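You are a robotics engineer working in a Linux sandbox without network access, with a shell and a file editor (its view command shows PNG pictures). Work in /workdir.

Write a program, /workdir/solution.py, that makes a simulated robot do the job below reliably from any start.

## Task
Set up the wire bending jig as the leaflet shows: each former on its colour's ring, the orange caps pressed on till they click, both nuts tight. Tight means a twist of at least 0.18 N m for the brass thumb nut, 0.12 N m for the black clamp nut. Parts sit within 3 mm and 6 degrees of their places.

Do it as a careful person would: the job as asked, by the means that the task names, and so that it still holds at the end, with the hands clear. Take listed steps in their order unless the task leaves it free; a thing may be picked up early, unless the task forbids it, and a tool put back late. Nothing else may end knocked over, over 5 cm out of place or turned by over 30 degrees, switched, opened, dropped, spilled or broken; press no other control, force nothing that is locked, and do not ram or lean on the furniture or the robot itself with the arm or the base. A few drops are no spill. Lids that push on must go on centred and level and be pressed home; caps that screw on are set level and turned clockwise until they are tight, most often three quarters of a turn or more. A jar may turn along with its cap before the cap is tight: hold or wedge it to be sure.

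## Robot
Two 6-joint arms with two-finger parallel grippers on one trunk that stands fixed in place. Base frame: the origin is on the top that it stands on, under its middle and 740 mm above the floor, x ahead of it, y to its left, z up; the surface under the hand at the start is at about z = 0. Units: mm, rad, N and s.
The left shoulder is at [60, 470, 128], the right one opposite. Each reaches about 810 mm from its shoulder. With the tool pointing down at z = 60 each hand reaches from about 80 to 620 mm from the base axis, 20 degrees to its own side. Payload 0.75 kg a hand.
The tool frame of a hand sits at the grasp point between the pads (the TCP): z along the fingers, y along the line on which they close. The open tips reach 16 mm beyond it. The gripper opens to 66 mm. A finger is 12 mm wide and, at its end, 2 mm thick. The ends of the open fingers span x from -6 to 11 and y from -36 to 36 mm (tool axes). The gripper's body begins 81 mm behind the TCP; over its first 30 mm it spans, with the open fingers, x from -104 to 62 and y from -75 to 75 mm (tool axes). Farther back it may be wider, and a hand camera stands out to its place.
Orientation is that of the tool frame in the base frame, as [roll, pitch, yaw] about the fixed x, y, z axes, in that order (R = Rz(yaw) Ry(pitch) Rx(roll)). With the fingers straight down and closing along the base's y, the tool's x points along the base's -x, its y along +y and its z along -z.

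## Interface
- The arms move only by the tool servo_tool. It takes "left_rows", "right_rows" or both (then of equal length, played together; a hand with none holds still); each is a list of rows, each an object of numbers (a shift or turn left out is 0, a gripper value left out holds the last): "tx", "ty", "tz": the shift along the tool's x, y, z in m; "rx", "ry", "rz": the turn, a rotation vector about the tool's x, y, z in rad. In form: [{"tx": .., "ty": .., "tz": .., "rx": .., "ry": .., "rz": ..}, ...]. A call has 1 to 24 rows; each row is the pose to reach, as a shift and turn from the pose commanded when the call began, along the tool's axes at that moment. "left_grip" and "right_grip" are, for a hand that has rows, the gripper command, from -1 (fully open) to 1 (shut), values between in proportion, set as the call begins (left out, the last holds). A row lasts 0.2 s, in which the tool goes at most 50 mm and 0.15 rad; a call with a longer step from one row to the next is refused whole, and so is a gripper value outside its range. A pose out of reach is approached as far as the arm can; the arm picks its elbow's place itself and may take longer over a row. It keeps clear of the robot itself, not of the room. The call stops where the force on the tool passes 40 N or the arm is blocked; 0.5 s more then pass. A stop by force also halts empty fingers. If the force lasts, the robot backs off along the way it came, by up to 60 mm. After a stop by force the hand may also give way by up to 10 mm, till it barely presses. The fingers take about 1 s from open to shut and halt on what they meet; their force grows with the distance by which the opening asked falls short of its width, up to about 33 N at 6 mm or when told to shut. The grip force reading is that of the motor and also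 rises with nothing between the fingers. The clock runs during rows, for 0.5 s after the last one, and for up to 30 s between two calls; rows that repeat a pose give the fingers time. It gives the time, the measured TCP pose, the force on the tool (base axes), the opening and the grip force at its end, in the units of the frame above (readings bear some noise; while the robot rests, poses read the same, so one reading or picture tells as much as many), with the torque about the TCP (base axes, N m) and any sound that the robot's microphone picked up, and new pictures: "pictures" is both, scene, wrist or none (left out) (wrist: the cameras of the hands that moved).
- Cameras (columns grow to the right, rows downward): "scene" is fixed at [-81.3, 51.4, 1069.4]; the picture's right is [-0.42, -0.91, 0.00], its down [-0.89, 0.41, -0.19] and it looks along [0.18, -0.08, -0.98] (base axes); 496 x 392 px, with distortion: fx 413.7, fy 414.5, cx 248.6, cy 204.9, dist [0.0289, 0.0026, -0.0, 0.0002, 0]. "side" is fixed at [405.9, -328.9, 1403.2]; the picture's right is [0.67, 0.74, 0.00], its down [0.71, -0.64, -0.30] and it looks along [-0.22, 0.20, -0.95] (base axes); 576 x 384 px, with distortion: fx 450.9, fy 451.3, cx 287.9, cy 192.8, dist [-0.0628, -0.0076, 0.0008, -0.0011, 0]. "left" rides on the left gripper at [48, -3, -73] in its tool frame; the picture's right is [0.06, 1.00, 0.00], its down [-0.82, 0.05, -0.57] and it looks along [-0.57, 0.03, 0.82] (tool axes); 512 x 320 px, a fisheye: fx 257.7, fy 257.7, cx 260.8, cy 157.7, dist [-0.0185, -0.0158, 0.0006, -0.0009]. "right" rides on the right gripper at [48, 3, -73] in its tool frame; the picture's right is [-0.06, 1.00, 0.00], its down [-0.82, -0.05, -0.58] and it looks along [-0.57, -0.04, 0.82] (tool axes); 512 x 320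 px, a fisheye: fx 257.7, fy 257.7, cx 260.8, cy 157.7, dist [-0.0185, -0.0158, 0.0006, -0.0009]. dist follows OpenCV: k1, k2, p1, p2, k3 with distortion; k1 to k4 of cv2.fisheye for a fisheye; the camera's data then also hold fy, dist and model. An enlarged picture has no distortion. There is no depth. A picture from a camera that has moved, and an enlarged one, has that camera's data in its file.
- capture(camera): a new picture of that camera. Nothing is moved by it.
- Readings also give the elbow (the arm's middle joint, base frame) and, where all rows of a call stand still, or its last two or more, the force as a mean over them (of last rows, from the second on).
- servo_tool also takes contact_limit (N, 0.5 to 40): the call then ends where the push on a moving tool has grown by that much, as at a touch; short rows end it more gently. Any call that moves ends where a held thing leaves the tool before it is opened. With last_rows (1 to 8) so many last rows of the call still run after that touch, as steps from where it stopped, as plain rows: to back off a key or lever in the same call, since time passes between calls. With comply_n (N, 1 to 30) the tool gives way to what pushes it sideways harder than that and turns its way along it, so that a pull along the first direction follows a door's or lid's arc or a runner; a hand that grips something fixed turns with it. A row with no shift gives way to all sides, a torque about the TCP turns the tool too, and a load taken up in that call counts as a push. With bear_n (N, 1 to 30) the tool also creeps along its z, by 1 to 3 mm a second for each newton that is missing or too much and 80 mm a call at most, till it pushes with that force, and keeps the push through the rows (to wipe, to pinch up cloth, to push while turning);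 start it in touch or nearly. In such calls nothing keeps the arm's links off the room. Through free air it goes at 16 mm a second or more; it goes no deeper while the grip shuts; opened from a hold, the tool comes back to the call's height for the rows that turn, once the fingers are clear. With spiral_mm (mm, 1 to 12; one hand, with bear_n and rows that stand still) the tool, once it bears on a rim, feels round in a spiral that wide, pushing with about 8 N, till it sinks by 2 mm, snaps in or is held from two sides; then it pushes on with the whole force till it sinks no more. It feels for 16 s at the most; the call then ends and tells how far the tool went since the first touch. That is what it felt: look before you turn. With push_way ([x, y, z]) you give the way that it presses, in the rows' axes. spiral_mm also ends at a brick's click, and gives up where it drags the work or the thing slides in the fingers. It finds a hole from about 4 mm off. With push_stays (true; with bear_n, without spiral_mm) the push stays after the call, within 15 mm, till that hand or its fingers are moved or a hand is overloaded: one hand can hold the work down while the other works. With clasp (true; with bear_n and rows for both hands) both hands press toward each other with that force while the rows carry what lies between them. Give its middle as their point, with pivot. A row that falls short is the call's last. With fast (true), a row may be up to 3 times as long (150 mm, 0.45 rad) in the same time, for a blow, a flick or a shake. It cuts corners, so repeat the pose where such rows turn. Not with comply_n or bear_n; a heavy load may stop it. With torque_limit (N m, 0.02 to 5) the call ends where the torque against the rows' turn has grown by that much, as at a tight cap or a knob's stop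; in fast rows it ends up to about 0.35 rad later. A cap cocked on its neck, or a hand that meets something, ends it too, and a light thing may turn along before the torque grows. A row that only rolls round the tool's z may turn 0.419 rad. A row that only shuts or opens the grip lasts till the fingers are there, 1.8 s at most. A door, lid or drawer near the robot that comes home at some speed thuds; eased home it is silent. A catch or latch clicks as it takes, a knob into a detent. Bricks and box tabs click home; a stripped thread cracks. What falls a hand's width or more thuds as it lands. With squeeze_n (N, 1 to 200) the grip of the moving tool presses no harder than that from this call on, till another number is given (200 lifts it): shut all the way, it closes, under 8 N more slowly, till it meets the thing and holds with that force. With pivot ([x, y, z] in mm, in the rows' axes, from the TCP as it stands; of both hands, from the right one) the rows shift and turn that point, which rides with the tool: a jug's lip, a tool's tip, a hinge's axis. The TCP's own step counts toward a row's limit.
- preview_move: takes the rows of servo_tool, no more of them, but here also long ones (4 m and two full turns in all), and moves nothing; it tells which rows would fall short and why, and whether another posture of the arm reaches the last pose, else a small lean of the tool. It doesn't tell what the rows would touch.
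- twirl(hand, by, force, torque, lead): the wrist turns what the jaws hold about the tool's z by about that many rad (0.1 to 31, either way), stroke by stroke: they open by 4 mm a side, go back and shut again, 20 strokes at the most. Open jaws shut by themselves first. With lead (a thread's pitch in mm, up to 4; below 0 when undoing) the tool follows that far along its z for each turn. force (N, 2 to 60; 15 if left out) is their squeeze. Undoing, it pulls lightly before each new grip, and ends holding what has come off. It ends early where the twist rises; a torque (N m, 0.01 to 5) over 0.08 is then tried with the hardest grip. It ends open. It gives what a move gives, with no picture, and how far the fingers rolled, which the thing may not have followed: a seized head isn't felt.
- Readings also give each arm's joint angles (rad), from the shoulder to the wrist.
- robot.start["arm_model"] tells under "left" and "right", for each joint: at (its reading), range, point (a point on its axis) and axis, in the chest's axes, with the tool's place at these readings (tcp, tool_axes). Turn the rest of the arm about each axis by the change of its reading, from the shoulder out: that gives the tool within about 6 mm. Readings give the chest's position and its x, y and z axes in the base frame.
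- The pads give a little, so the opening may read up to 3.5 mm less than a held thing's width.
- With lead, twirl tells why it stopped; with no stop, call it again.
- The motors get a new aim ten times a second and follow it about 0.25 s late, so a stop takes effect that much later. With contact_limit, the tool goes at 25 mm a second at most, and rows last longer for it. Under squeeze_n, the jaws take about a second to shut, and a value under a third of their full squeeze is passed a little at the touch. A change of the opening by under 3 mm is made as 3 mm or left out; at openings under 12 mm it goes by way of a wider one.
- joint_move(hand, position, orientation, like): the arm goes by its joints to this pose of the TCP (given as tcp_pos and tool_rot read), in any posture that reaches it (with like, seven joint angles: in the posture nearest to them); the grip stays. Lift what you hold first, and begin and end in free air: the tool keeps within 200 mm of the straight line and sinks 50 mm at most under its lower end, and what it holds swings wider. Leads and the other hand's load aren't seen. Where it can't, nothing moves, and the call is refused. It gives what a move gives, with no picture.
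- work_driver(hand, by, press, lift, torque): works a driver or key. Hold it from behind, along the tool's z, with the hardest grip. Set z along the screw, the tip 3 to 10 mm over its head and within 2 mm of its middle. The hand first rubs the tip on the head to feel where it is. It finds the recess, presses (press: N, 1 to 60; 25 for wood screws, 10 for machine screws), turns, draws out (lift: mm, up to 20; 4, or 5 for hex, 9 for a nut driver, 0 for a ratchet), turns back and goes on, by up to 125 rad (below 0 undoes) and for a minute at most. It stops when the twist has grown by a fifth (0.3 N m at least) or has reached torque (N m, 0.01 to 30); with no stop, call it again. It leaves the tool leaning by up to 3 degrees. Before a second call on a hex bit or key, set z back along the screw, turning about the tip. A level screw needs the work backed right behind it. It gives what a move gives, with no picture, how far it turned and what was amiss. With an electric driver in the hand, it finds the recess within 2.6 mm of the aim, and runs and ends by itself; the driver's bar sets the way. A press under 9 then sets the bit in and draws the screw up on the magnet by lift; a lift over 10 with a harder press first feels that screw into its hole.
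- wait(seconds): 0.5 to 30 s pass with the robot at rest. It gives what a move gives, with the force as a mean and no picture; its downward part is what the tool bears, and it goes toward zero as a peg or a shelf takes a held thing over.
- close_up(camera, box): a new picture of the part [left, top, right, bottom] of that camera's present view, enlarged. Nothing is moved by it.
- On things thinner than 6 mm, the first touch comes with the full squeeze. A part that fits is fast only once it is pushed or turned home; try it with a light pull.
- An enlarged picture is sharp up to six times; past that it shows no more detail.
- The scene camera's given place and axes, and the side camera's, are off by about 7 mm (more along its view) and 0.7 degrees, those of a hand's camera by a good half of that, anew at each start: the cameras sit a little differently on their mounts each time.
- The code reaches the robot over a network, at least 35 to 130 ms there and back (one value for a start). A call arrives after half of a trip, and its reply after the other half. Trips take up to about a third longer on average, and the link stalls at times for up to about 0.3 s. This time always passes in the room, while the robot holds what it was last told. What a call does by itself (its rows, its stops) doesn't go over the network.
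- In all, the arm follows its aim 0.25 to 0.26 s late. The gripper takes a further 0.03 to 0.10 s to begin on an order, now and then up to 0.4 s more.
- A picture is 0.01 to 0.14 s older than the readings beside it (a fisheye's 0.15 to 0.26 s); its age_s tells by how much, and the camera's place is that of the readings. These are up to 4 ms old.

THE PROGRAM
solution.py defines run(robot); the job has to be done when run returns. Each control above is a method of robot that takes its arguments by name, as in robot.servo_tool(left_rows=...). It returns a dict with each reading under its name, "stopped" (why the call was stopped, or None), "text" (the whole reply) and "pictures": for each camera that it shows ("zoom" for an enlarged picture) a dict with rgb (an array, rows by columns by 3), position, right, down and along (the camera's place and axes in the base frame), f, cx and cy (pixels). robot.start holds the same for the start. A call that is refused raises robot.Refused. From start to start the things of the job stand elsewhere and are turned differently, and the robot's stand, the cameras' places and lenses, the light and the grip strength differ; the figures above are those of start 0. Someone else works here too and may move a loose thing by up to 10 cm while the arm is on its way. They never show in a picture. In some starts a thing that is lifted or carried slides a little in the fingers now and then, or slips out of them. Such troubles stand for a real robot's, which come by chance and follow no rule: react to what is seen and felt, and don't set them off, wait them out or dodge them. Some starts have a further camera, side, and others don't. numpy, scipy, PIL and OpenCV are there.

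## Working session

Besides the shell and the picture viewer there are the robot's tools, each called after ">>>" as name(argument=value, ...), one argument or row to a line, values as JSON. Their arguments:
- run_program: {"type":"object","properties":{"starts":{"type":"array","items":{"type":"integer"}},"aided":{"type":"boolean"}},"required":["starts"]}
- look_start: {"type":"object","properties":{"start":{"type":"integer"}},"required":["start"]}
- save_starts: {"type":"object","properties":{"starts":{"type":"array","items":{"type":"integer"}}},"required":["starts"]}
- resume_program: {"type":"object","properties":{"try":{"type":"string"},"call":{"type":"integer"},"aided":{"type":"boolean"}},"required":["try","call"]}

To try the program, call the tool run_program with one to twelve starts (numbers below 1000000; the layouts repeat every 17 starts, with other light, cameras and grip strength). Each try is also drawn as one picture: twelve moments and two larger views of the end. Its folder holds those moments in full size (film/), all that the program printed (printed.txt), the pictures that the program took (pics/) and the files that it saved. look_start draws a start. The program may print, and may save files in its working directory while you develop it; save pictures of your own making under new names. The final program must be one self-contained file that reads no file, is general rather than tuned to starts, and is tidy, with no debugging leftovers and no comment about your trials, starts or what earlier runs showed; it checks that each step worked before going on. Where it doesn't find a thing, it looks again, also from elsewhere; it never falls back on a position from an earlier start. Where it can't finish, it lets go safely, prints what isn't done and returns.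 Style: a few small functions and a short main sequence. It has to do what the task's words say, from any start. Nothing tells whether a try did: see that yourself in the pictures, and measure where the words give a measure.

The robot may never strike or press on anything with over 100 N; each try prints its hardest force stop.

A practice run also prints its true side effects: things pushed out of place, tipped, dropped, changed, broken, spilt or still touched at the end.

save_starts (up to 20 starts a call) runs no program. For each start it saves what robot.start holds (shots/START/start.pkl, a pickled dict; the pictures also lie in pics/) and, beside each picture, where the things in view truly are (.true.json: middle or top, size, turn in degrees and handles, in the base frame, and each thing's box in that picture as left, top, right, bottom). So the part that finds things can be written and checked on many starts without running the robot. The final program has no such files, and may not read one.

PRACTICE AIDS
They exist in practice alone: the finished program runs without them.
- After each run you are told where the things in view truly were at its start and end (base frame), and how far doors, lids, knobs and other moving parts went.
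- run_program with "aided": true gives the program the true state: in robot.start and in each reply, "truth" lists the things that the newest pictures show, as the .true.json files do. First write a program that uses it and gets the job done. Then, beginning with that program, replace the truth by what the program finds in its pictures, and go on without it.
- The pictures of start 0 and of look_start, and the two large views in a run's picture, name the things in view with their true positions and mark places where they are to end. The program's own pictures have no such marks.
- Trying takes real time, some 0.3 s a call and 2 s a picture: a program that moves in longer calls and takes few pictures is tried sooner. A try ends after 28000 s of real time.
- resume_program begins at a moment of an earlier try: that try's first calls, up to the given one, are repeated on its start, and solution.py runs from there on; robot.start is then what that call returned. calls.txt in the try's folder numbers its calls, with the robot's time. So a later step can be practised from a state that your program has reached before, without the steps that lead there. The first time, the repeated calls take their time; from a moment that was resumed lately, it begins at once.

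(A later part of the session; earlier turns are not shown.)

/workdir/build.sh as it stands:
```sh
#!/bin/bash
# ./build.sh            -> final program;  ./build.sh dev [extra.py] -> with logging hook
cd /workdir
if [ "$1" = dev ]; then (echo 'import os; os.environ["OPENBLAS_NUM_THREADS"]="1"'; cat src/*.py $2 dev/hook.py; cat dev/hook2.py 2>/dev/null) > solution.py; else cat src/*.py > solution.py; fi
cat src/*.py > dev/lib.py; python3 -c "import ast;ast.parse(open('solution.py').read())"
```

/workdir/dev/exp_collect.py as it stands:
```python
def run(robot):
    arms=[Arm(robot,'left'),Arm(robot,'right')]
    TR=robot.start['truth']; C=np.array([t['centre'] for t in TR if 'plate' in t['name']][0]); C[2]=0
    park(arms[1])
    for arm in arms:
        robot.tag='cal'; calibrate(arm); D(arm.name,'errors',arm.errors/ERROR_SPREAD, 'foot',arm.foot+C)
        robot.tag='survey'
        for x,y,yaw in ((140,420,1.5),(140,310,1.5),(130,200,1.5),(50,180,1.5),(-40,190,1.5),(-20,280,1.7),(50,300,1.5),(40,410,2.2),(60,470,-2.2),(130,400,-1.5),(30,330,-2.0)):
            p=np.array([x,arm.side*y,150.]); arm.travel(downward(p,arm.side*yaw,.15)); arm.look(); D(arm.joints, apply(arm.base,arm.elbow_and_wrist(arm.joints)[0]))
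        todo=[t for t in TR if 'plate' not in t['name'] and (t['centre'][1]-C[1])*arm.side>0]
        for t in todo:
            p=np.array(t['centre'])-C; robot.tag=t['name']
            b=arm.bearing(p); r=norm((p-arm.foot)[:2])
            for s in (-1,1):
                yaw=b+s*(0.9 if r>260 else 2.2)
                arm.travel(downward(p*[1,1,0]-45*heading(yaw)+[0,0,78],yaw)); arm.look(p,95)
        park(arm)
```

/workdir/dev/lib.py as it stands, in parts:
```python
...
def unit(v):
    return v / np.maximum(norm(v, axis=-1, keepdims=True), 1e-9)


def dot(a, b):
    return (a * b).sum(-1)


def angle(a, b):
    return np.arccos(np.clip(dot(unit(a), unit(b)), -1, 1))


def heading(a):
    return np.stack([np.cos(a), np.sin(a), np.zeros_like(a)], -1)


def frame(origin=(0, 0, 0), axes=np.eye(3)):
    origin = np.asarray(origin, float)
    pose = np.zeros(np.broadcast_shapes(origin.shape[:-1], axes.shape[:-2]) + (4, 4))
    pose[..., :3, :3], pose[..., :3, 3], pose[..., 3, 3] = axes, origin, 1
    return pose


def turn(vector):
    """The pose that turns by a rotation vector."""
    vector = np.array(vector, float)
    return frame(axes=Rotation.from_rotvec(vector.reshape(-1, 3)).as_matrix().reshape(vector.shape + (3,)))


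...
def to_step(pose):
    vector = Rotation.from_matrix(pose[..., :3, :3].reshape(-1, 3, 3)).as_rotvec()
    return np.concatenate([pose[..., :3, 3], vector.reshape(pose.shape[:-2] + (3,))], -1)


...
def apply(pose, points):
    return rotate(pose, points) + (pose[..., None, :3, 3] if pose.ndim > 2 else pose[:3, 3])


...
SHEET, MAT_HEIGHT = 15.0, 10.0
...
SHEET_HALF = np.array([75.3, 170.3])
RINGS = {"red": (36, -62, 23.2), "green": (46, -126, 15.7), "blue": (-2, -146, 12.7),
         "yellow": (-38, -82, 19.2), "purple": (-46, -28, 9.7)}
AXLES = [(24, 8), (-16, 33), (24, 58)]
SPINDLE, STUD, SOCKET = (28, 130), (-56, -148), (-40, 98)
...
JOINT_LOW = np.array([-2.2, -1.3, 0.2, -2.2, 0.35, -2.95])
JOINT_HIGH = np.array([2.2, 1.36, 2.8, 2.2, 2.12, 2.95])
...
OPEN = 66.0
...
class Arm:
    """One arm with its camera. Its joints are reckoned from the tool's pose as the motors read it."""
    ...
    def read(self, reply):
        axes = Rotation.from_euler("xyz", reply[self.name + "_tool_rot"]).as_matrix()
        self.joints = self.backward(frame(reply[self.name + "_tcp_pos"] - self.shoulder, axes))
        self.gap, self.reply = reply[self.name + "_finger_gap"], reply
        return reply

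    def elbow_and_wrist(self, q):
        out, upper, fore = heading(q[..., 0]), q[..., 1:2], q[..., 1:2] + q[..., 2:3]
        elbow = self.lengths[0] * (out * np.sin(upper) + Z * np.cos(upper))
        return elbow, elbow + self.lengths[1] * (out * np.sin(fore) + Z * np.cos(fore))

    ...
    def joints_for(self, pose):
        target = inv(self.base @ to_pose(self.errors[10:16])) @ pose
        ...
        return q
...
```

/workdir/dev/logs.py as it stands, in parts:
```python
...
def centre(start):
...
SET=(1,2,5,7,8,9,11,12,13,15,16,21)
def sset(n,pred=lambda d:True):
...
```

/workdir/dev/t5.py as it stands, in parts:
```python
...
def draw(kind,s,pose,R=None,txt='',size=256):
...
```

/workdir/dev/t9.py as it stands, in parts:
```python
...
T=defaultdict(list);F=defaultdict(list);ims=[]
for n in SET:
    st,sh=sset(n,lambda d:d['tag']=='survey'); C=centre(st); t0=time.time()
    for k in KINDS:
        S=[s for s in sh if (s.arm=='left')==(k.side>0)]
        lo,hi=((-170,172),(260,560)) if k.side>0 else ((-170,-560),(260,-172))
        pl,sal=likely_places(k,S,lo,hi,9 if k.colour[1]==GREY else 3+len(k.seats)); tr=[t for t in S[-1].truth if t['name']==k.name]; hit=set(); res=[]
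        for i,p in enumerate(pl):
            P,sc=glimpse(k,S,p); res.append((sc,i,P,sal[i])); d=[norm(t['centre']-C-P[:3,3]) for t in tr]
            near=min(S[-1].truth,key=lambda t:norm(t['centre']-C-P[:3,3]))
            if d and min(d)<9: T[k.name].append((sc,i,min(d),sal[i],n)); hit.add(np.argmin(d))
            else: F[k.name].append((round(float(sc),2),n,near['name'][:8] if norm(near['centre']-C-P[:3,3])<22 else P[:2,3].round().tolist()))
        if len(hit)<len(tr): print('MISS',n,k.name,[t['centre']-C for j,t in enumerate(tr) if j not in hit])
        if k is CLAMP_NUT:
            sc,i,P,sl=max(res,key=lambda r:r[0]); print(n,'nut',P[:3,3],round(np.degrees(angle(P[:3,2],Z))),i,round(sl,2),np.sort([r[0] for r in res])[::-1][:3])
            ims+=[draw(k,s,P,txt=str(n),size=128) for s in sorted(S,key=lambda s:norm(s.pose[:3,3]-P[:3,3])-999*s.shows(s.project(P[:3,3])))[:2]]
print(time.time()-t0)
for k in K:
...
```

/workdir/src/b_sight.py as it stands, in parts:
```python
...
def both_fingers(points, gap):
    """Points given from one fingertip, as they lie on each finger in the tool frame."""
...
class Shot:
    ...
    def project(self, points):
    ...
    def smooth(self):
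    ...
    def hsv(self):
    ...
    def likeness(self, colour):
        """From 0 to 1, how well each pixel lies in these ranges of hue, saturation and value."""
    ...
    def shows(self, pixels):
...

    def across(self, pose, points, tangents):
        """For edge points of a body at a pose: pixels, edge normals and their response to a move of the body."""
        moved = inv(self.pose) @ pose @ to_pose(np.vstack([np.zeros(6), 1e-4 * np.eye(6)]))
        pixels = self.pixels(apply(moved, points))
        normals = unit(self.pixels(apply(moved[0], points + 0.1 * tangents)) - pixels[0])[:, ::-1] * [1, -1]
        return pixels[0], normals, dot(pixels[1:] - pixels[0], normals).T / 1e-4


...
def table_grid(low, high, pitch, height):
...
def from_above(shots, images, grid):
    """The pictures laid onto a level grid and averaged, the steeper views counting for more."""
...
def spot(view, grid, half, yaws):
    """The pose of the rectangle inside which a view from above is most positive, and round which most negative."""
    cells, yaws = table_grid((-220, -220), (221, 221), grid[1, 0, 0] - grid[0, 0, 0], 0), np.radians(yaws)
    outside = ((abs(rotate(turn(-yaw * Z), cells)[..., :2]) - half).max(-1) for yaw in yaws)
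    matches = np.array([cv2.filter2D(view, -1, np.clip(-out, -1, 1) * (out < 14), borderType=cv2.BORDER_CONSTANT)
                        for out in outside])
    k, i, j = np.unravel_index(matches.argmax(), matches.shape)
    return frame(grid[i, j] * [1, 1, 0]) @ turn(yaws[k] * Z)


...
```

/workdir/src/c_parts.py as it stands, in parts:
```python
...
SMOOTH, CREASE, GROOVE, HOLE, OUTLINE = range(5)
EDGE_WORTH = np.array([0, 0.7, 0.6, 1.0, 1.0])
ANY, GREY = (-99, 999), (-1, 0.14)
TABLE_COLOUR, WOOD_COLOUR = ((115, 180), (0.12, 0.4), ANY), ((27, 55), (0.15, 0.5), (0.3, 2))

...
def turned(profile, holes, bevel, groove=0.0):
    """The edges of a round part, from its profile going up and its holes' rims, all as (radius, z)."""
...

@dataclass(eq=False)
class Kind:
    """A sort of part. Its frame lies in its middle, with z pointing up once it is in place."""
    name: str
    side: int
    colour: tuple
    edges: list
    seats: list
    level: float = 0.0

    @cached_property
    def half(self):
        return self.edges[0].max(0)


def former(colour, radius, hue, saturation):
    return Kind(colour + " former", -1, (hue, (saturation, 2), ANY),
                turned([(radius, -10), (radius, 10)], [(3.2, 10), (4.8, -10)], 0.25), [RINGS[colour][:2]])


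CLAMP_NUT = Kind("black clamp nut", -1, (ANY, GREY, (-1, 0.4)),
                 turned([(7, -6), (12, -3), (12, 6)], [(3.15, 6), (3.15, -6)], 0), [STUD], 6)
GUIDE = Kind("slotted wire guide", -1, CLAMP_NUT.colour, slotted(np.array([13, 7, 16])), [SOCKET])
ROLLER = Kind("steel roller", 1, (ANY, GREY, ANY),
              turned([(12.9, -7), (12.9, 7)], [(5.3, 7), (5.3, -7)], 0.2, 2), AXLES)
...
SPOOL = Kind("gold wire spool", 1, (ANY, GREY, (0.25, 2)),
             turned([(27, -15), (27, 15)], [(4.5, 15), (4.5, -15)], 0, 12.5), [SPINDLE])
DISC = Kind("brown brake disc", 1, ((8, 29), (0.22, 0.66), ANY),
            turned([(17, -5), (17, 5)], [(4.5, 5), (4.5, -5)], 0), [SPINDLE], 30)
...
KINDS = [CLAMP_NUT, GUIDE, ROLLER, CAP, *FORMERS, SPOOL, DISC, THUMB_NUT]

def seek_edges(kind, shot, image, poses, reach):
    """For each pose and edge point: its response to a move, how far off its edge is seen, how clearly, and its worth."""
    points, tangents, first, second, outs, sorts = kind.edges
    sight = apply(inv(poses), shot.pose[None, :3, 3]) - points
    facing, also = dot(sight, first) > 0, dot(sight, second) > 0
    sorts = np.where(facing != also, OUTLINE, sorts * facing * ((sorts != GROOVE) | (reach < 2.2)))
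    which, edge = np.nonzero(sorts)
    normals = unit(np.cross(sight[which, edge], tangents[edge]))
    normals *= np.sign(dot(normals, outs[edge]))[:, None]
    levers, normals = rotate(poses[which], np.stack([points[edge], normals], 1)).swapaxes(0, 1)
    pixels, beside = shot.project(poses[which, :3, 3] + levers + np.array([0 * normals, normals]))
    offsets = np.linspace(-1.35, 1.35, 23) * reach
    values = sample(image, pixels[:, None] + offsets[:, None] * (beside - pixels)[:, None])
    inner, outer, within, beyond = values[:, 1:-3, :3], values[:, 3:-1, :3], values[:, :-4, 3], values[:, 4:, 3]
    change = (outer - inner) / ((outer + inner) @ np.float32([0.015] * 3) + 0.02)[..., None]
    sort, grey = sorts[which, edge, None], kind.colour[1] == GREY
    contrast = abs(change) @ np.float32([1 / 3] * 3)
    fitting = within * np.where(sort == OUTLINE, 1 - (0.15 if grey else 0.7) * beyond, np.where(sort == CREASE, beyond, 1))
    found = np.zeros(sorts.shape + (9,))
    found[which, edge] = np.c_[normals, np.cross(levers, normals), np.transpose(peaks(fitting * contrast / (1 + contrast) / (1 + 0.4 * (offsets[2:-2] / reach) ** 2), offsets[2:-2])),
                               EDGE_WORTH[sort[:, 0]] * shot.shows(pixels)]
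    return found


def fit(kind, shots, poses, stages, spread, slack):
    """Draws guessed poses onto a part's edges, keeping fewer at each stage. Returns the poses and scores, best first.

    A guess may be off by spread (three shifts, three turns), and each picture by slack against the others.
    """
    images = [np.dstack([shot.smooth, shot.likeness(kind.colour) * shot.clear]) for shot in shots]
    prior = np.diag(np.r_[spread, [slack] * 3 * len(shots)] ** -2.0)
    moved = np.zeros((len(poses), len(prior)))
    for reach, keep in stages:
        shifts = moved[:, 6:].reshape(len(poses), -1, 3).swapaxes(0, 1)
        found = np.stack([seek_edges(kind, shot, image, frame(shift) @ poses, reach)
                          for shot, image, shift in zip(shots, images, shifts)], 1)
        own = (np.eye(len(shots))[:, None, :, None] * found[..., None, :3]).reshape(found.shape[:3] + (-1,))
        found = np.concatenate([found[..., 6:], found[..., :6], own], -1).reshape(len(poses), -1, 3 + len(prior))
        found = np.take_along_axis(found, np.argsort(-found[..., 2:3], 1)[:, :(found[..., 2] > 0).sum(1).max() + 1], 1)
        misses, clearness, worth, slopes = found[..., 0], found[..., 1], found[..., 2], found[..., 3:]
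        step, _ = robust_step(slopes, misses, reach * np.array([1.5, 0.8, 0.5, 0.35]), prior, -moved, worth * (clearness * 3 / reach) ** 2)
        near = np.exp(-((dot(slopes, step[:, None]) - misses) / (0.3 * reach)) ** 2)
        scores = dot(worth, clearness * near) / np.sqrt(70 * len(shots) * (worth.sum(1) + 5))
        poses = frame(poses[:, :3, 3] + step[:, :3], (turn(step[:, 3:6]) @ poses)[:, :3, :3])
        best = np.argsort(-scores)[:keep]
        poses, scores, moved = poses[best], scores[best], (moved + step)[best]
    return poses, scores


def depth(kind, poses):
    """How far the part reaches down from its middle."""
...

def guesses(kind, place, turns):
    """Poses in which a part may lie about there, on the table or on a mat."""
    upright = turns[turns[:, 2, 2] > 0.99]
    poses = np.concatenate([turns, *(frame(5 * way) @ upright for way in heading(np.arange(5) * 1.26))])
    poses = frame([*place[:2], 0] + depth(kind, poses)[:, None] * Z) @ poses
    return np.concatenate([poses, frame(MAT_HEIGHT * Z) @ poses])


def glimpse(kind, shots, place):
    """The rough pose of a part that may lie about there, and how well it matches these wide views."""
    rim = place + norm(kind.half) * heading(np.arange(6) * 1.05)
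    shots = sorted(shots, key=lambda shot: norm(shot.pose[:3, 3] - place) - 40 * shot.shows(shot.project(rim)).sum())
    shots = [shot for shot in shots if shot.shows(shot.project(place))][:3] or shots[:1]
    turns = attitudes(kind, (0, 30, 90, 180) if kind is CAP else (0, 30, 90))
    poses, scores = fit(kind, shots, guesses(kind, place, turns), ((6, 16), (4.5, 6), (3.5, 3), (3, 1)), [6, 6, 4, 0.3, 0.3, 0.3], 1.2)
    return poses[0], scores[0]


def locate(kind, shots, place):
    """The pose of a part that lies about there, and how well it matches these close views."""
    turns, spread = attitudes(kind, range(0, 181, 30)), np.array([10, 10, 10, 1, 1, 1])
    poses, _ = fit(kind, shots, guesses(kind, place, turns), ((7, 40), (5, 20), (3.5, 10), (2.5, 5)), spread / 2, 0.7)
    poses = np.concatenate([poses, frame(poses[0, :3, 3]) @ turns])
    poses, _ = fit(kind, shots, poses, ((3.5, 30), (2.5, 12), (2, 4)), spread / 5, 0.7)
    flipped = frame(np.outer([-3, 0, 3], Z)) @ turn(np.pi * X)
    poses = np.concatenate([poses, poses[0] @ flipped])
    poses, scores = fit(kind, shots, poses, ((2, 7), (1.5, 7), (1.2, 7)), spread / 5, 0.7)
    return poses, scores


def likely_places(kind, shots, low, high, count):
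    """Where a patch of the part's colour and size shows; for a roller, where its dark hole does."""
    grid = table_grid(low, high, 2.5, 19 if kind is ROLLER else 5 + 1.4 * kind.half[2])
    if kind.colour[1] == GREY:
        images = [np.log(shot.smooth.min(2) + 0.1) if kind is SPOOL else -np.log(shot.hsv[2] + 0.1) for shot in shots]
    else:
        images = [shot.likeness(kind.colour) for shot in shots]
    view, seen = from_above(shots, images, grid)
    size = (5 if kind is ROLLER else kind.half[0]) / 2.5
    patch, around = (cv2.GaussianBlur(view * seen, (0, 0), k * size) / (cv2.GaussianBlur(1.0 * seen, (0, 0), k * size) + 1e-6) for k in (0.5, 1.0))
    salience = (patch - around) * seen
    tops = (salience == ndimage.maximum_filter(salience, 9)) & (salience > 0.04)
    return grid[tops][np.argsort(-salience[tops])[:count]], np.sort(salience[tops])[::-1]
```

View /workdir/dev/v.png

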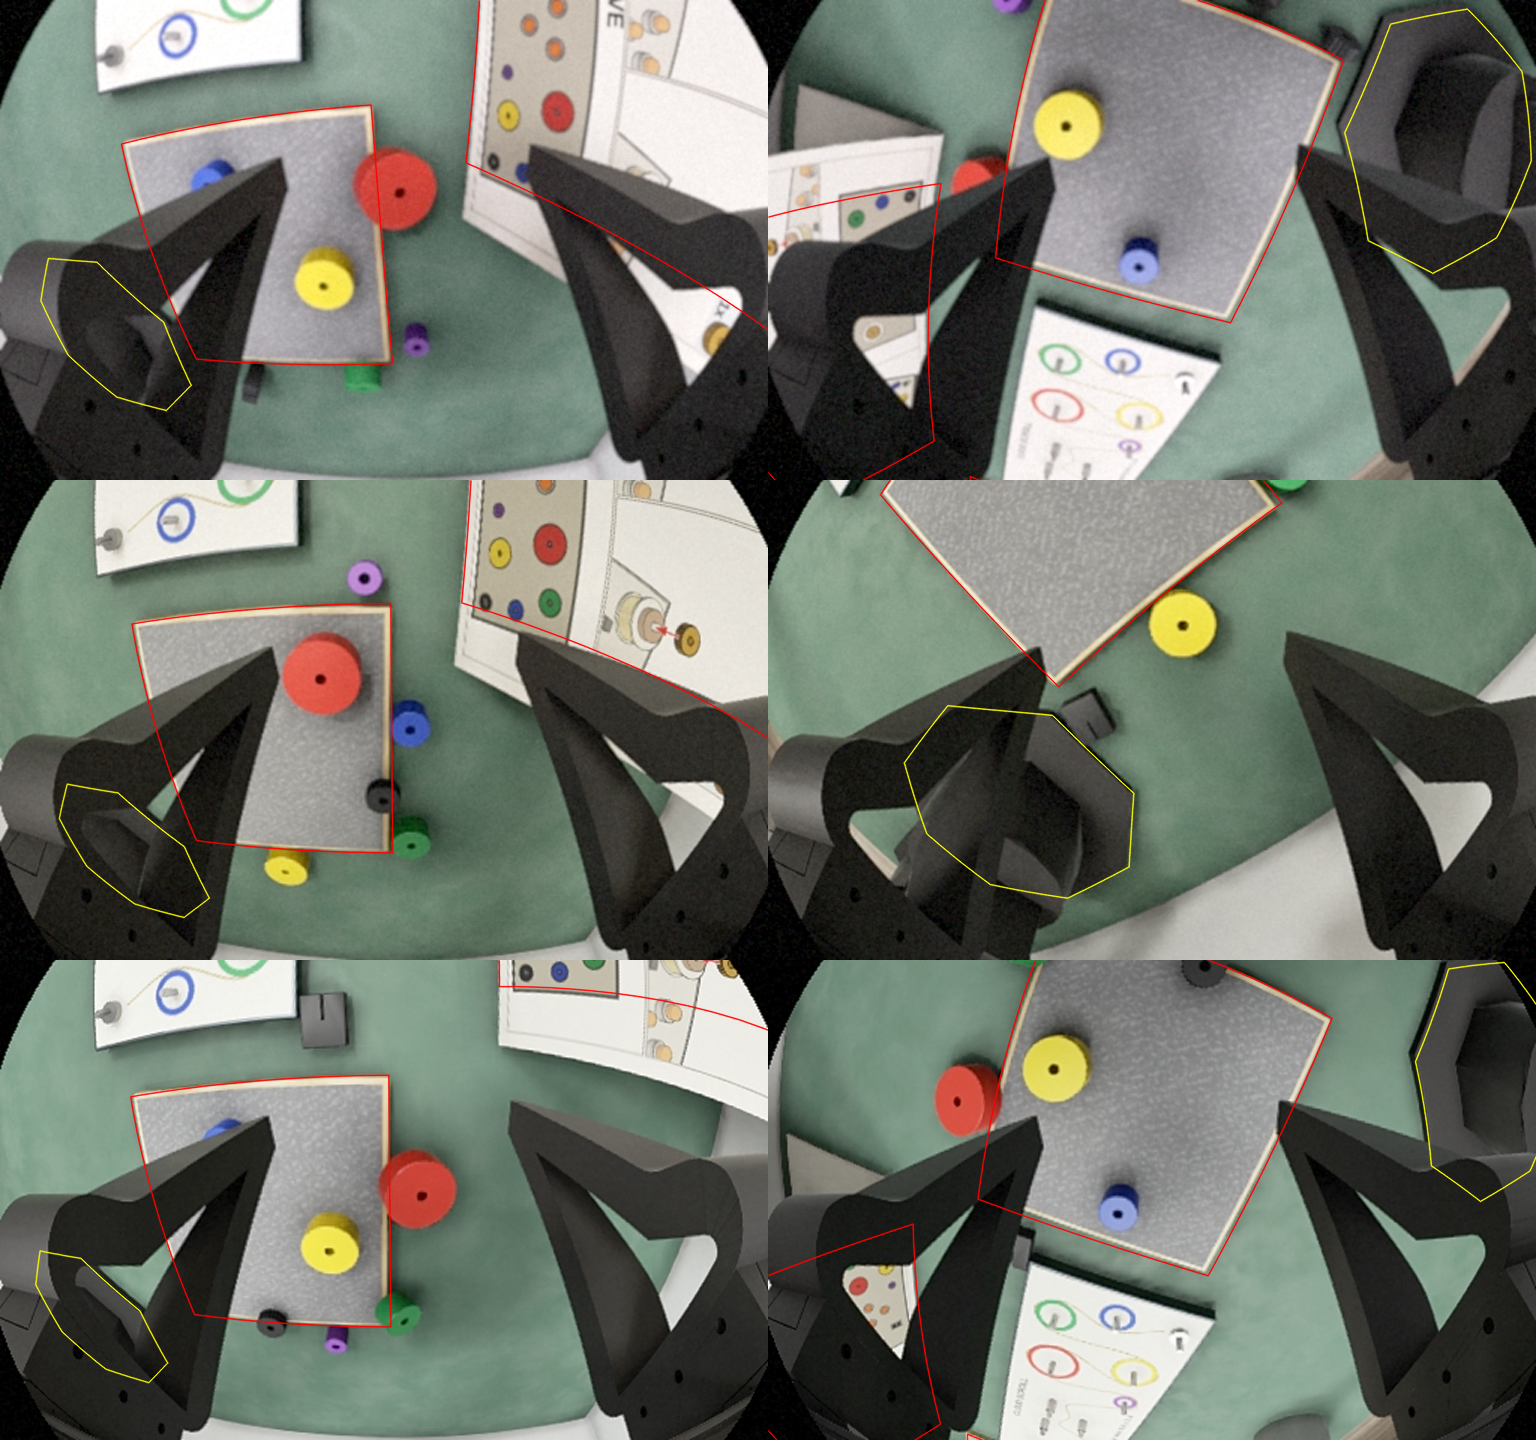

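```bash
cd /workdir && python3 - <<'E'
s=open('src/b_sight.py').read()
s=s.replace("np.clip(-out, -1, 1) * (out < 14), borderType=cv2.BORDER_CONSTANT)\n                        for out in outside])","np.interp(out, (-2, 2, 12, 16), (1, -1, -1, 0)),\n                                     borderType=cv2.BORDER_CONSTANT) for out in outside])")
s=s.replace('''    def across(self''','''    def covered(self, bodies):
        """1 where one of these clouds of points hides the view."""
        mask = np.zeros_like(self.clear)
        for points in bodies:
            cv2.fillConvexPoly(mask, cv2.convexHull(np.int32(self.project(points))), 1)
        return cv2.dilate(mask, np.ones((5, 5)))

    def across(self''')
open('src/b_sight.py','w').write(s)
s=open('src/c_parts.py').read()
s=s.replace("turned([(7, -6), (12, -3), (12, 6)], [(3.15, 6), (3.15, -6)], 0)","turned([(7, -6), (10.6, -2.5), (10.6, 6)], [(3.15, 6), (3.15, -6)], 0)")
a=s.index('def likely_places')
s=s[:a]+'''def likely_places(kind, shots, grid, free, bare):
    """Where on the free ground a patch of the part's colour and size shows; for a roller, its dark hole."""
    grid = grid + (19 if kind is ROLLER else 5 + 1.4 * kind.half[2]) * Z
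    if kind.colour[1] != GREY:
        view, seen = from_above(shots, [shot.likeness(kind.colour) for shot in shots], grid)
    elif kind is SPOOL:
        view, seen = from_above(shots, [np.log(shot.smooth.min(2) + 0.1) for shot in shots], grid)
    else:
        view, seen = from_above(shots, [-np.log(shot.hsv[2] + 0.1) for shot in shots], grid)
    if kind.colour == BLACK:
        view += 0.5 * bare * from_above(shots, [1 - shot.likeness(TABLE_COLOUR) for shot in shots], grid * [1, 1, 0] + 12 * Z)[0]
    weight, size = 1.0 * (seen & free), (5 if kind is ROLLER else kind.half[0]) / (grid[1, 0, 0] - grid[0, 0, 0])
    patch, around = (ndimage.gaussian_filter(view * weight, blur) / (ndimage.gaussian_filter(weight, blur) + 1e-6)
                     for blur in (size / 2, size))
    salience = (patch - around) * weight
    tops = (salience == ndimage.maximum_filter(salience, 9)) & (salience > 0.1)
    return grid[tops][np.argsort(-salience[tops])[:9]]

'''
s=s.replace("ANY, GREY = (-99, 999), (-1, 0.14)\nTABLE_COLOUR, WOOD_COLOUR = ((115, 180), (0.12, 0.4), ANY), ((27, 55), (0.15, 0.5), (0.3, 2))","ANY, GREY = (-99, 999), (-1, 0.14)\nBLACK, TABLE_COLOUR = (ANY, GREY, (-1, 0.42)), ((115, 180), (0.12, 0.4), ANY)")
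s=s.replace('-1, (ANY, GREY, (-1, 0.4)),','-1, BLACK,').replace("CLAMP_NUT.colour, slotted","BLACK, slotted")
s=s.replace("def guesses(kind, place, turns):","def guesses(kind, place, turns, grounds):").replace("about there, on the table or on a mat.","about there, on ground of one of these heights.").replace("np.concatenate([poses, frame(MAT_HEIGHT * Z) @ poses])","np.concatenate([frame(height * Z) @ poses for height in grounds])")
s=s.replace("def glimpse(kind, shots, place):","def glimpse(kind, shots, place, grounds):").replace("def locate(kind, shots, place):","def locate(kind, shots, place, grounds):").replace("guesses(kind, place, turns)","guesses(kind, place, turns, grounds)")
s=s.replace("""    return poses, scores


def likely""","""    reversible = kind in (ROLLER, SPOOL, DISC) and poses[0, 2, 2] < 0
    return poses[0] @ turn(np.pi * X * reversible), scores[0]


def likely""")
s=s.replace('''def seek_edges''','''@dataclass(eq=False)
class Part:
    kind: Kind
    pose: np.ndarray
    score: float = 0.0
    inspected: bool = False
    placed: bool = False

    @property
    def place(self):
        return self.pose[:3, 3]

    @property
    def points(self):
        return apply(self.pose, self.kind.edges[0])


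def seek_edges''')
open('src/c_parts.py','w').write(s)
E
cat > src/e_plan.py <<'E'

# ---------------------------------------------------------------- planning

ROOMY = 30.0
HAND_BODY = np.array([(x, side * y, z) for side in (1, -1) for x, y, z in (
    (34, 80, -76), (-34, 80, -76), (34, 80, -105), (-34, 80, -105), (69, 20, -70), (69, 20, -98), (-62, 25, -97),
    (-115, 25, -99), (-117, 25, -143), (45, 45, -200), (-45, 45, -200))])
FINGER_BODY = np.array([(x, y, -up) for up in (0, 6, 13, 22, 34, 50, 66) for x, y in (
    (5 + 0.34 * up, 0.05 * up), (-5 - 0.34 * up, 0.05 * up), (0, 1.5 + 0.38 * up),
    (5 + 0.23 * up, 1.5 + 0.38 * up), (-5 - 0.23 * up, 1.5 + 0.38 * up))])


def post(place, radius, top):
    return frame([place[0], place[1], 0]), np.array([radius, radius, top]), radius


def fixtures(arms):
    """What stands fixed round the plate, as blocks: a pose, half the size, and the rounding of the upright edges."""
    blocks = [(np.eye(4), np.array([2000, 2000, 0]), 0), (np.eye(4), np.array([*SHEET_HALF + 3, SHEET]), 0),
              (frame([*SOCKET, 0]), np.array([16, 10, SHEET + 9]), 0), post(SPINDLE, 4, SHEET + 54),
              post(STUD, 3, SHEET + 21), post((arms[0].foot + arms[1].foot) / 2, 48, 1000),
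              (frame([485, 0, 0]), np.array([100, 1000, 1000]), 0)]
    blocks += [post(place, 3, SHEET + 16) for place in RINGS.values()] + [post(place, 4, SHEET + 23) for place in AXLES]
    for arm in arms:
        blocks += [(frame(arm.foot * [1, 1, 0]) @ turn(k * np.pi / 4 * Z), np.array([100, 41.5, 10]), 0) for k in range(4)]
        blocks += [post(arm.foot, 68, 190), (frame([0, 720 * arm.side, 0]), np.array([1000, 100, 1000]), 0)]
    return blocks


def distance(points, blocks):
    """How far each point keeps from the blocks, up to ROOMY. Height above a block counts threefold."""
    flat = points.reshape(-1, 3)
    columns, nearest = np.ascontiguousarray(flat.T), np.full(len(flat), ROOMY)
    for pose, half, rounding in blocks:
        reach = abs(pose[:3, :3]) @ (half + [ROOMY, ROOMY, ROOMY / 3])
        near = np.flatnonzero((abs(columns - pose[:3, 3:]) < reach[:, None]).all(0))
        out = abs(apply(inv(pose), flat[near])) - half + [rounding, rounding, 0]
        beside = norm(np.maximum(out[:, :2], 0), axis=1) + np.minimum(out[:, :2].max(1), 0) - rounding
        nearest[near] = np.minimum(nearest[near], np.maximum(beside, 3 * out[:, 2]))
    return nearest.reshape(points.shape[:-1])


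@dataclass
class Bench:
    """What is known of the workplace."""
    arms: list
    fixed: list = field(default_factory=list)
    mats: dict = field(default_factory=dict)
    parts: list = field(default_factory=list)

    def blocks(self, without=()):
        return self.fixed + list(self.mats.values()) + [
            (part.pose, part.kind.half, part.kind.half[0] * (part.kind is not GUIDE))
            for part in self.parts if part not in without]

    def ground(self, places):
        """The height of the table, mat or plate at each place; infinite where something taller stands."""
        levels = np.array([0, MAT_HEIGHT, SHEET, np.inf])
        return levels[sum(distance(places * [1, 1, 0] + (z + 1) * Z, self.blocks(self.parts)) < 0 for z in levels[:3])]

    def grounds(self, place):
        """The heights on which a part near this place may rest."""
        return np.unique(np.minimum(self.ground(place + 16 * heading(np.arange(8) * np.pi / 4)), SHEET))

    def room(self, arm, poses, gap, without=()):
        """How far the hand and the elbow keep from everything at each of these tool poses."""
        q = arm.joints_for(poses)
        elbows = frame(arm.elbow_and_wrist(q)[0]) @ turn(q[:, :1] * Z)
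        points = [apply(poses, np.vstack([HAND_BODY, *both_fingers(FINGER_BODY, gap)])),
                  apply(arm.base @ elbows, np.array([(-85, 45, 0), (-85, -45, 0)]))]
        return distance(np.concatenate(points, 1), self.blocks(without)).min(1)

    def strain(self, arm, poses, gaps=(OPEN,), without=()):
        """How awkward each tool pose is; infinite where it is out of reach or collides."""
        flat = poses.reshape(-1, 4, 4)
        lean, strain = angle(flat[:, :3, 2], -Z), np.full(len(flat), np.inf)
        usable = np.flatnonzero(lean < max(1.0, lean.min() + 1e-6))
        q = arm.joints_for(flat[usable])
        play = np.minimum(q - JOINT_LOW, JOINT_HIGH - q)
        usable, play = usable[play.min(1) > 0], play[play.min(1) > 0]
        if len(usable):
            room = np.min([self.room(arm, flat[usable], gap, without) for gap in gaps], 0)
            strain[usable] = np.where(room > -1, 1.5 * lean[usable] ** 2 + np.exp(-play / 0.2).sum(1)
                                      + 8 * np.exp(-room / 2) + 0.5 * np.exp(-room / 12), np.inf)
        return strain.reshape(poses.shape[:-2])

E
cat > src/f2_find.py <<'E'

def spot_off_table(shots, low, high, height, half):
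    """The pose of a rectangle of this size that lies on the green table."""
    grid = table_grid(low, high, 2, height)
    return spot(from_above(shots, [0.5 - shot.likeness(TABLE_COLOUR) for shot in shots], grid)[0], grid, half, range(-14, 15))


def note_parts(bench, shots, low, high, kinds):
    """Renews what is known of the loose parts in this area."""
    grid = table_grid(low, high, 2.5, 0)
    ground = bench.ground(grid)
    beside_foot = np.min([norm((grid - arm.foot)[..., :2], axis=-1) for arm in bench.arms], 0) > 110
    free = ndimage.binary_erosion(ground < SHEET, iterations=2, border_value=1) & beside_foot
    sightings = []
    for kind in kinds:
        for place in likely_places(kind, shots, grid, free, ndimage.binary_erosion(ground == 0)):
            sightings.append(Part(kind, *glimpse(kind, shots, place, bench.grounds(place))))
    return sightings

E
./build.sh dev dev/exp_collect.py; cd dev; cat >> logs.py <<'E'
def offline_bench(n):
    st,sh=sset(n,lambda d:d['tag'] in('survey','cal') and d['place'] is None and (d['tag']=='survey' or 'tracked' in d))
    arms=[]
    for nm in('left','right'): a=lib.Arm.__new__(lib.Arm); a.__dict__=st['arms'][nm]; arms.append(a)
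    b=lib.Bench(arms,lib.fixtures(arms))
    L=lib.spot_off_table([s for s in sh if s.tag=='cal'],(110,-320),(290,320),0,(10,210))
    b.fixed.append((L@lib.frame([-10,0,0])@lib.turn(.5*lib.Y)@lib.frame([100,0,150]),np.array([100,212,160]),0)); b.L=L
    S=[s for s in sh if s.tag=='survey']
    for a in arms: b.mats[a.side]=(lib.spot_off_table([s for s in S if s.arm==a.name],(-120,340*a.side-160),(200,340*a.side+160),10,lib.MAT_HALF),np.array([*lib.MAT_HALF,10]),0)
    return st,S,b
E
python3 - <<'E'
s=open('t9.py').read()
a=s.index("for n in SET"); b=s.index("print(time.time()-t0)")
s=s[:a]+'''for n in SET:
    st,sh,B=offline_bench(n); C=centre(st); t0=time.time(); print(n,to_step(B.L)[[0,1,5]]*[1,1,57.3],end=' ')
    for k in KINDS:
        S=[s for s in sh if (s.arm=='left')==(k.side>0)]
        lo,hi=((-170,110),(260,560)) if k.side>0 else ((-170,-560),(260,-110))
        res=note_parts(B,S,lo,hi,[k]); tr=[t for t in S[-1].truth if t['name']==k.name]; hit=set()
        for i,p in enumerate(res):
            P,sc=p.pose,p.score; d=[norm(t['centre']-C-P[:3,3]) for t in tr]
            near=min(S[-1].truth,key=lambda t:norm(t['centre']-C-P[:3,3]))
            if d and min(d)<13: T[k.name].append((sc,i,min(d))); hit.add(np.argmin(d))
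            else: F[k.name].append((round(float(sc),2),n,near['name'][:8] if norm(near['centre']-C-P[:3,3])<22 else P[:2,3].round().tolist()))
        if len(hit)<len(tr): print('MISS',n,k.name,[t['centre']-C for j,t in enumerate(tr) if j not in hit])
        if k is CLAMP_NUT:
            P=max(res,key=lambda r:r.score).pose; print('nut',P[:3,3],round(np.degrees(angle(P[:3,2],Z))),np.sort([r.score for r in res])[::-1][:3])
            ims+=[draw(k,s,P,txt=str(n),size=128) for s in sorted(S,key=lambda s:norm(s.pose[:3,3]-P[:3,3])-999*s.shows(s.project(P[:3,3])))[:2]]
'''+s[b:]
open('t9.py','w').write(s)
E
OPENBLAS_NUM_THREADS=1 python3 t9.py
```

```text
1 [190. -62.  -1.] nut [  10.98 -429.28   10.42] 66 [0.23 0.21 0.21]
2 [170. -50.  -3.] nut [ -45.79 -420.88    9.91] 31 [0.24 0.23 0.15]
5 [198. -18.   0.] nut [  92.88 -426.29   13.59] 4 [0.25 0.22 0.18]
7 [188. -68.   0.] nut [  17.45 -425.35   11.73] 78 [0.23 0.23 0.18]
8 [198. -12.  -3.] nut [ 142.47 -247.64   12.62] 28 [0.32 0.28 0.18]
9 [198.  10.   0.] nut [ 141.21 -298.16   12.83] 22 [0.32 0.23 0.21]
11 [186. -38.  -2.] nut [ 126.85 -339.74   19.13] 23 [0.29 0.27 0.14]
MISS 11 slotted wire guide [array([ -49., -442.,    7.])]
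12 [198.  16.  -2.] nut [ 121.17 -315.07   17.39] 18 [0.26 0.22 0.17]
13 [210.  46.  -1.] nut [  29.43 -425.22   22.05] 81 [0.28 0.26 0.22]
15 [180. -46.  -2.] nut [  22.19 -419.38   14.16] 45 [0.24 0.23 0.14]
16 [194.  -6.   0.] nut [ -19.77 -276.01   14.23] 105 [0.35 0.28 0.17]
21 [196.  24.   2.] nut [  32.76 -397.45   17.52] 21 [0.3  0.29 0.23]
5.7895684242248535
slotted wire guide   [0.23 0.   0.24] [0.49 2.   9.68] [(0.24, 16, [-168.0, -405.0]), (0.21, 13, [6.0, -371.0]), (0.2, 11, [127.0, -343.0]), (0.2, 16, [82.0, -367.0])]
steel roller         [0.16 0.   0.26] [0.55 4.   7.71] [(0.32, 21, [-125.0, 419.0]), (0.31, 7, [-67.0, 554.0]), (0.31, 9, [-67.0, 553.0]), (0.28, 7, [-67.0, 534.0])]
orange axle cap      [0.27 0.   0.38] [0.42 2.   5.09] [(0.13, 11, 'brass th'), (0.12, 9, 'brass th'), (0.12, 15, 'brass th'), (0.08, 13, 'brown br')]
purple former        [0.24 0.   1.02] [0.49 0.   4.15] []
blue former          [0.28 0.   0.52] [0.46 0.   4.3 ] []
green former         [0.28 0.   1.03] [0.44 0.   2.73] []
yellow former        [0.3  0.   0.69] [0.51 0.   5.7 ] []
red former           [0.28 0.   0.5 ] [0.47 0.   2.28] []
gold wire spool      [0.35 0.   0.65] [0.56 0.   3.09] [(0.3, 7, [176.0, 108.0]), (0.27, 9, [193.0, 196.0]), (0.27, 12, [190.0, 172.0]), (0.27, 13, [203.0, 179.0])]
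brown brake disc     [0.24 0.   0.89] [0.46 0.   3.22] [(0.07, 1, 'orange a')]
brass thumb nut      [0.21 0.   1.19] [0.44 0.   4.84] [(0.09, 13, 'orange a'), (0.09, 16, 'orange a'), (0.09, 16, 'gold wir'), (0.09, 21, 'orange a')]
```

View /workdir/dev/v.png

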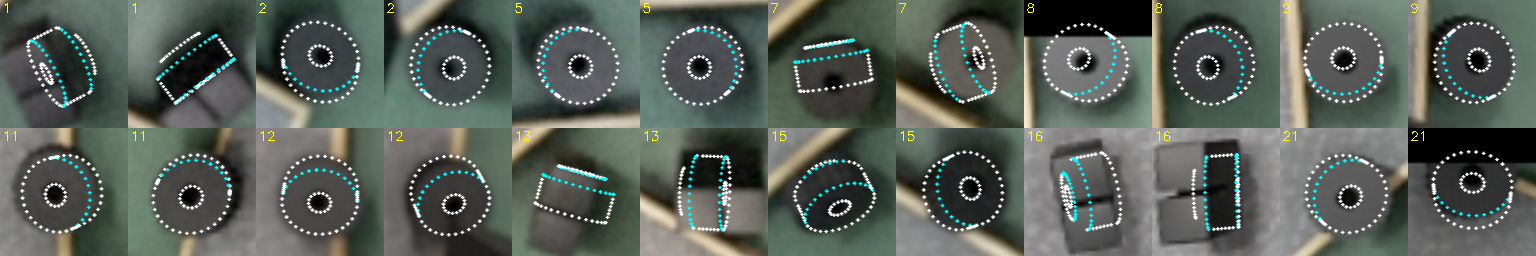

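```bash
cd /workdir && python3 - <<'E'
s=open('src/c_parts.py').read()
s=s.replace("turned([(7, -6), (10.6, -2.5), (10.6, 6)], [(3.15, 6), (3.15, -6)], 0)","turned([(7, -6.5), (11.7, -2.5), (11.7, 6.5)], [(3.15, 6.5), (3.15, -6.5)], 0)")
s=s.replace("""    normals = unit(np.cross(sight[which, edge], tangents[edge]))
    normals *= np.sign(dot(normals, outs[edge]))[:, None]
""","""    sight, sort = unit(sight[which, edge]), sorts[which, edge]
    normals = np.cross(sight, tangents[edge])
    squareness = np.minimum(4 * np.minimum(dot(sight, first[edge]), dot(sight, second[edge])), 1)
    worth = EDGE_WORTH[sort] * norm(normals, axis=1) * np.where(sort == OUTLINE, 1, squareness)
    normals = unit(normals * dot(normals, outs[edge])[:, None])
""")
s=s.replace("sort, grey = sorts[which, edge, None], kind","sort, grey = sort[:, None], kind").replace("EDGE_WORTH[sort[:, 0]] * shot.shows","worth * shot.shows").replace("np.sqrt(70 *","np.sqrt(60 *")
a=s.index("    patch, around = ("); b=s.index("    tops = ")
s=s[:a]+'''    patch = ndimage.gaussian_filter(view * weight, size / 2) / (ndimage.gaussian_filter(weight, size / 2) + 1e-6)
    patch = np.where(weight, patch, np.median(patch[weight > 0]))
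    around = [ndimage.shift(patch, 1.8 * size * way[:2], order=0, mode="nearest") for way in heading(np.arange(16) * np.pi / 8)]
    salience = (patch - np.percentile(around, 80, axis=0)) * weight
'''+s[b:]
open('src/c_parts.py','w').write(s)
s=open('src/f2_find.py').read()
s=s.replace(" & beside_foot","").replace("    beside_foot = np.min([norm((grid - arm.foot)[..., :2], axis=-1) for arm in bench.arms], 0) > 110\n","")
open('src/f2_find.py','w').write(s)
E
./build.sh dev dev/exp_collect.py; cd dev; export OPENBLAS_NUM_THREADS=1; python3 t9.py
```

```text
1 [190. -62.  -1.] nut [ -43.05 -417.7    15.42] 54 [0.22 0.19 0.15]
2 [170. -50.  -3.] nut [ -44.79 -421.06    6.76] 4 [0.2  0.17 0.14]
5 [198. -18.   0.] nut [  91.67 -427.22    7.2 ] 4 [0.3  0.15 0.13]
7 [188. -68.   0.] nut [  13.11 -429.26    6.91] 15 [0.32 0.18 0.17]
8 [198. -12.  -3.] nut [ 142.43 -247.57    6.65] 3 [0.35 0.22 0.14]
9 [198.  10.   0.] nut [ 141.52 -297.5     6.15] 2 [0.36 0.24 0.15]
11 [186. -38.  -2.] nut [ 124.21 -338.8    17.62] 4 [0.4  0.16 0.12]
12 [198.  16.  -2.] nut [ 121.16 -316.08   16.83] 7 [0.31 0.22 0.13]
13 [210.  46.  -1.] nut [   4.27 -365.91   17.89] 5 [0.4  0.23 0.16]
15 [180. -46.  -2.] nut [  21.   -418.79    8.82] 48 [0.28 0.16 0.14]
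16 [194.  -6.   0.] nut [  83.29 -362.21   17.9 ] 4 [0.39 0.29 0.12]
21 [196.  24.   2.] nut [  36.06 -402.67   19.95] 68 [0.27 0.18 0.13]
4.434379816055298
slotted wire guide   [0.21 0.   0.48] [0.45 1.   4.82] [(0.16, 13, [7.0, -369.0]), (0.15, 16, [85.0, -364.0]), (0.14, 8, [142.0, -250.0]), (0.14, 11, [130.0, -339.0])]
steel roller         [0.17 0.   0.3 ] [0.52 7.   7.74] [(0.22, 21, [-121.0, 424.0]), (0.19, 9, [-105.0, 470.0]), (0.17, 12, [-167.0, 421.0]), (0.16, 2, [-167.0, 418.0])]
orange axle cap      [0.26 0.   0.28] [0.43 2.   5.06] [(0.12, 9, 'brass th'), (0.12, 21, 'brass th'), (0.11, 11, 'brass th'), (0.11, 15, 'brass th')]
purple former        [0.23 0.   0.98] [0.47 0.   4.07] []
blue former          [0.29 0.   0.52] [0.47 0.   4.44] []
green former         [0.27 0.   0.98] [0.43 0.   3.94] []
yellow former        [0.28 0.   0.74] [0.51 0.   4.83] []
red former           [0.28 0.   0.55] [0.46 0.   2.16] []
gold wire spool      [0.37 0.   0.75] [0.56 0.   2.6 ] [(0.23, 7, [178.0, 109.0]), (0.21, 11, [185.0, 121.0]), (0.2, 21, [186.0, 182.0]), (0.19, 8, [193.0, 110.0])]
brown brake disc     [0.23 0.   0.78] [0.46 0.   3.09] [(0.09, 5, 'orange a'), (0.09, 11, 'orange a'), (0.09, 21, 'orange a'), (0.08, 2, 'orange a')]
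brass thumb nut      [0.24 0.   1.35] [0.44 0.   4.3 ] [(0.1, 16, 'orange a'), (0.09, 13, 'orange a'), (0.08, 15, 'gold wir'), (0.08, 16, 'gold wir')]
```

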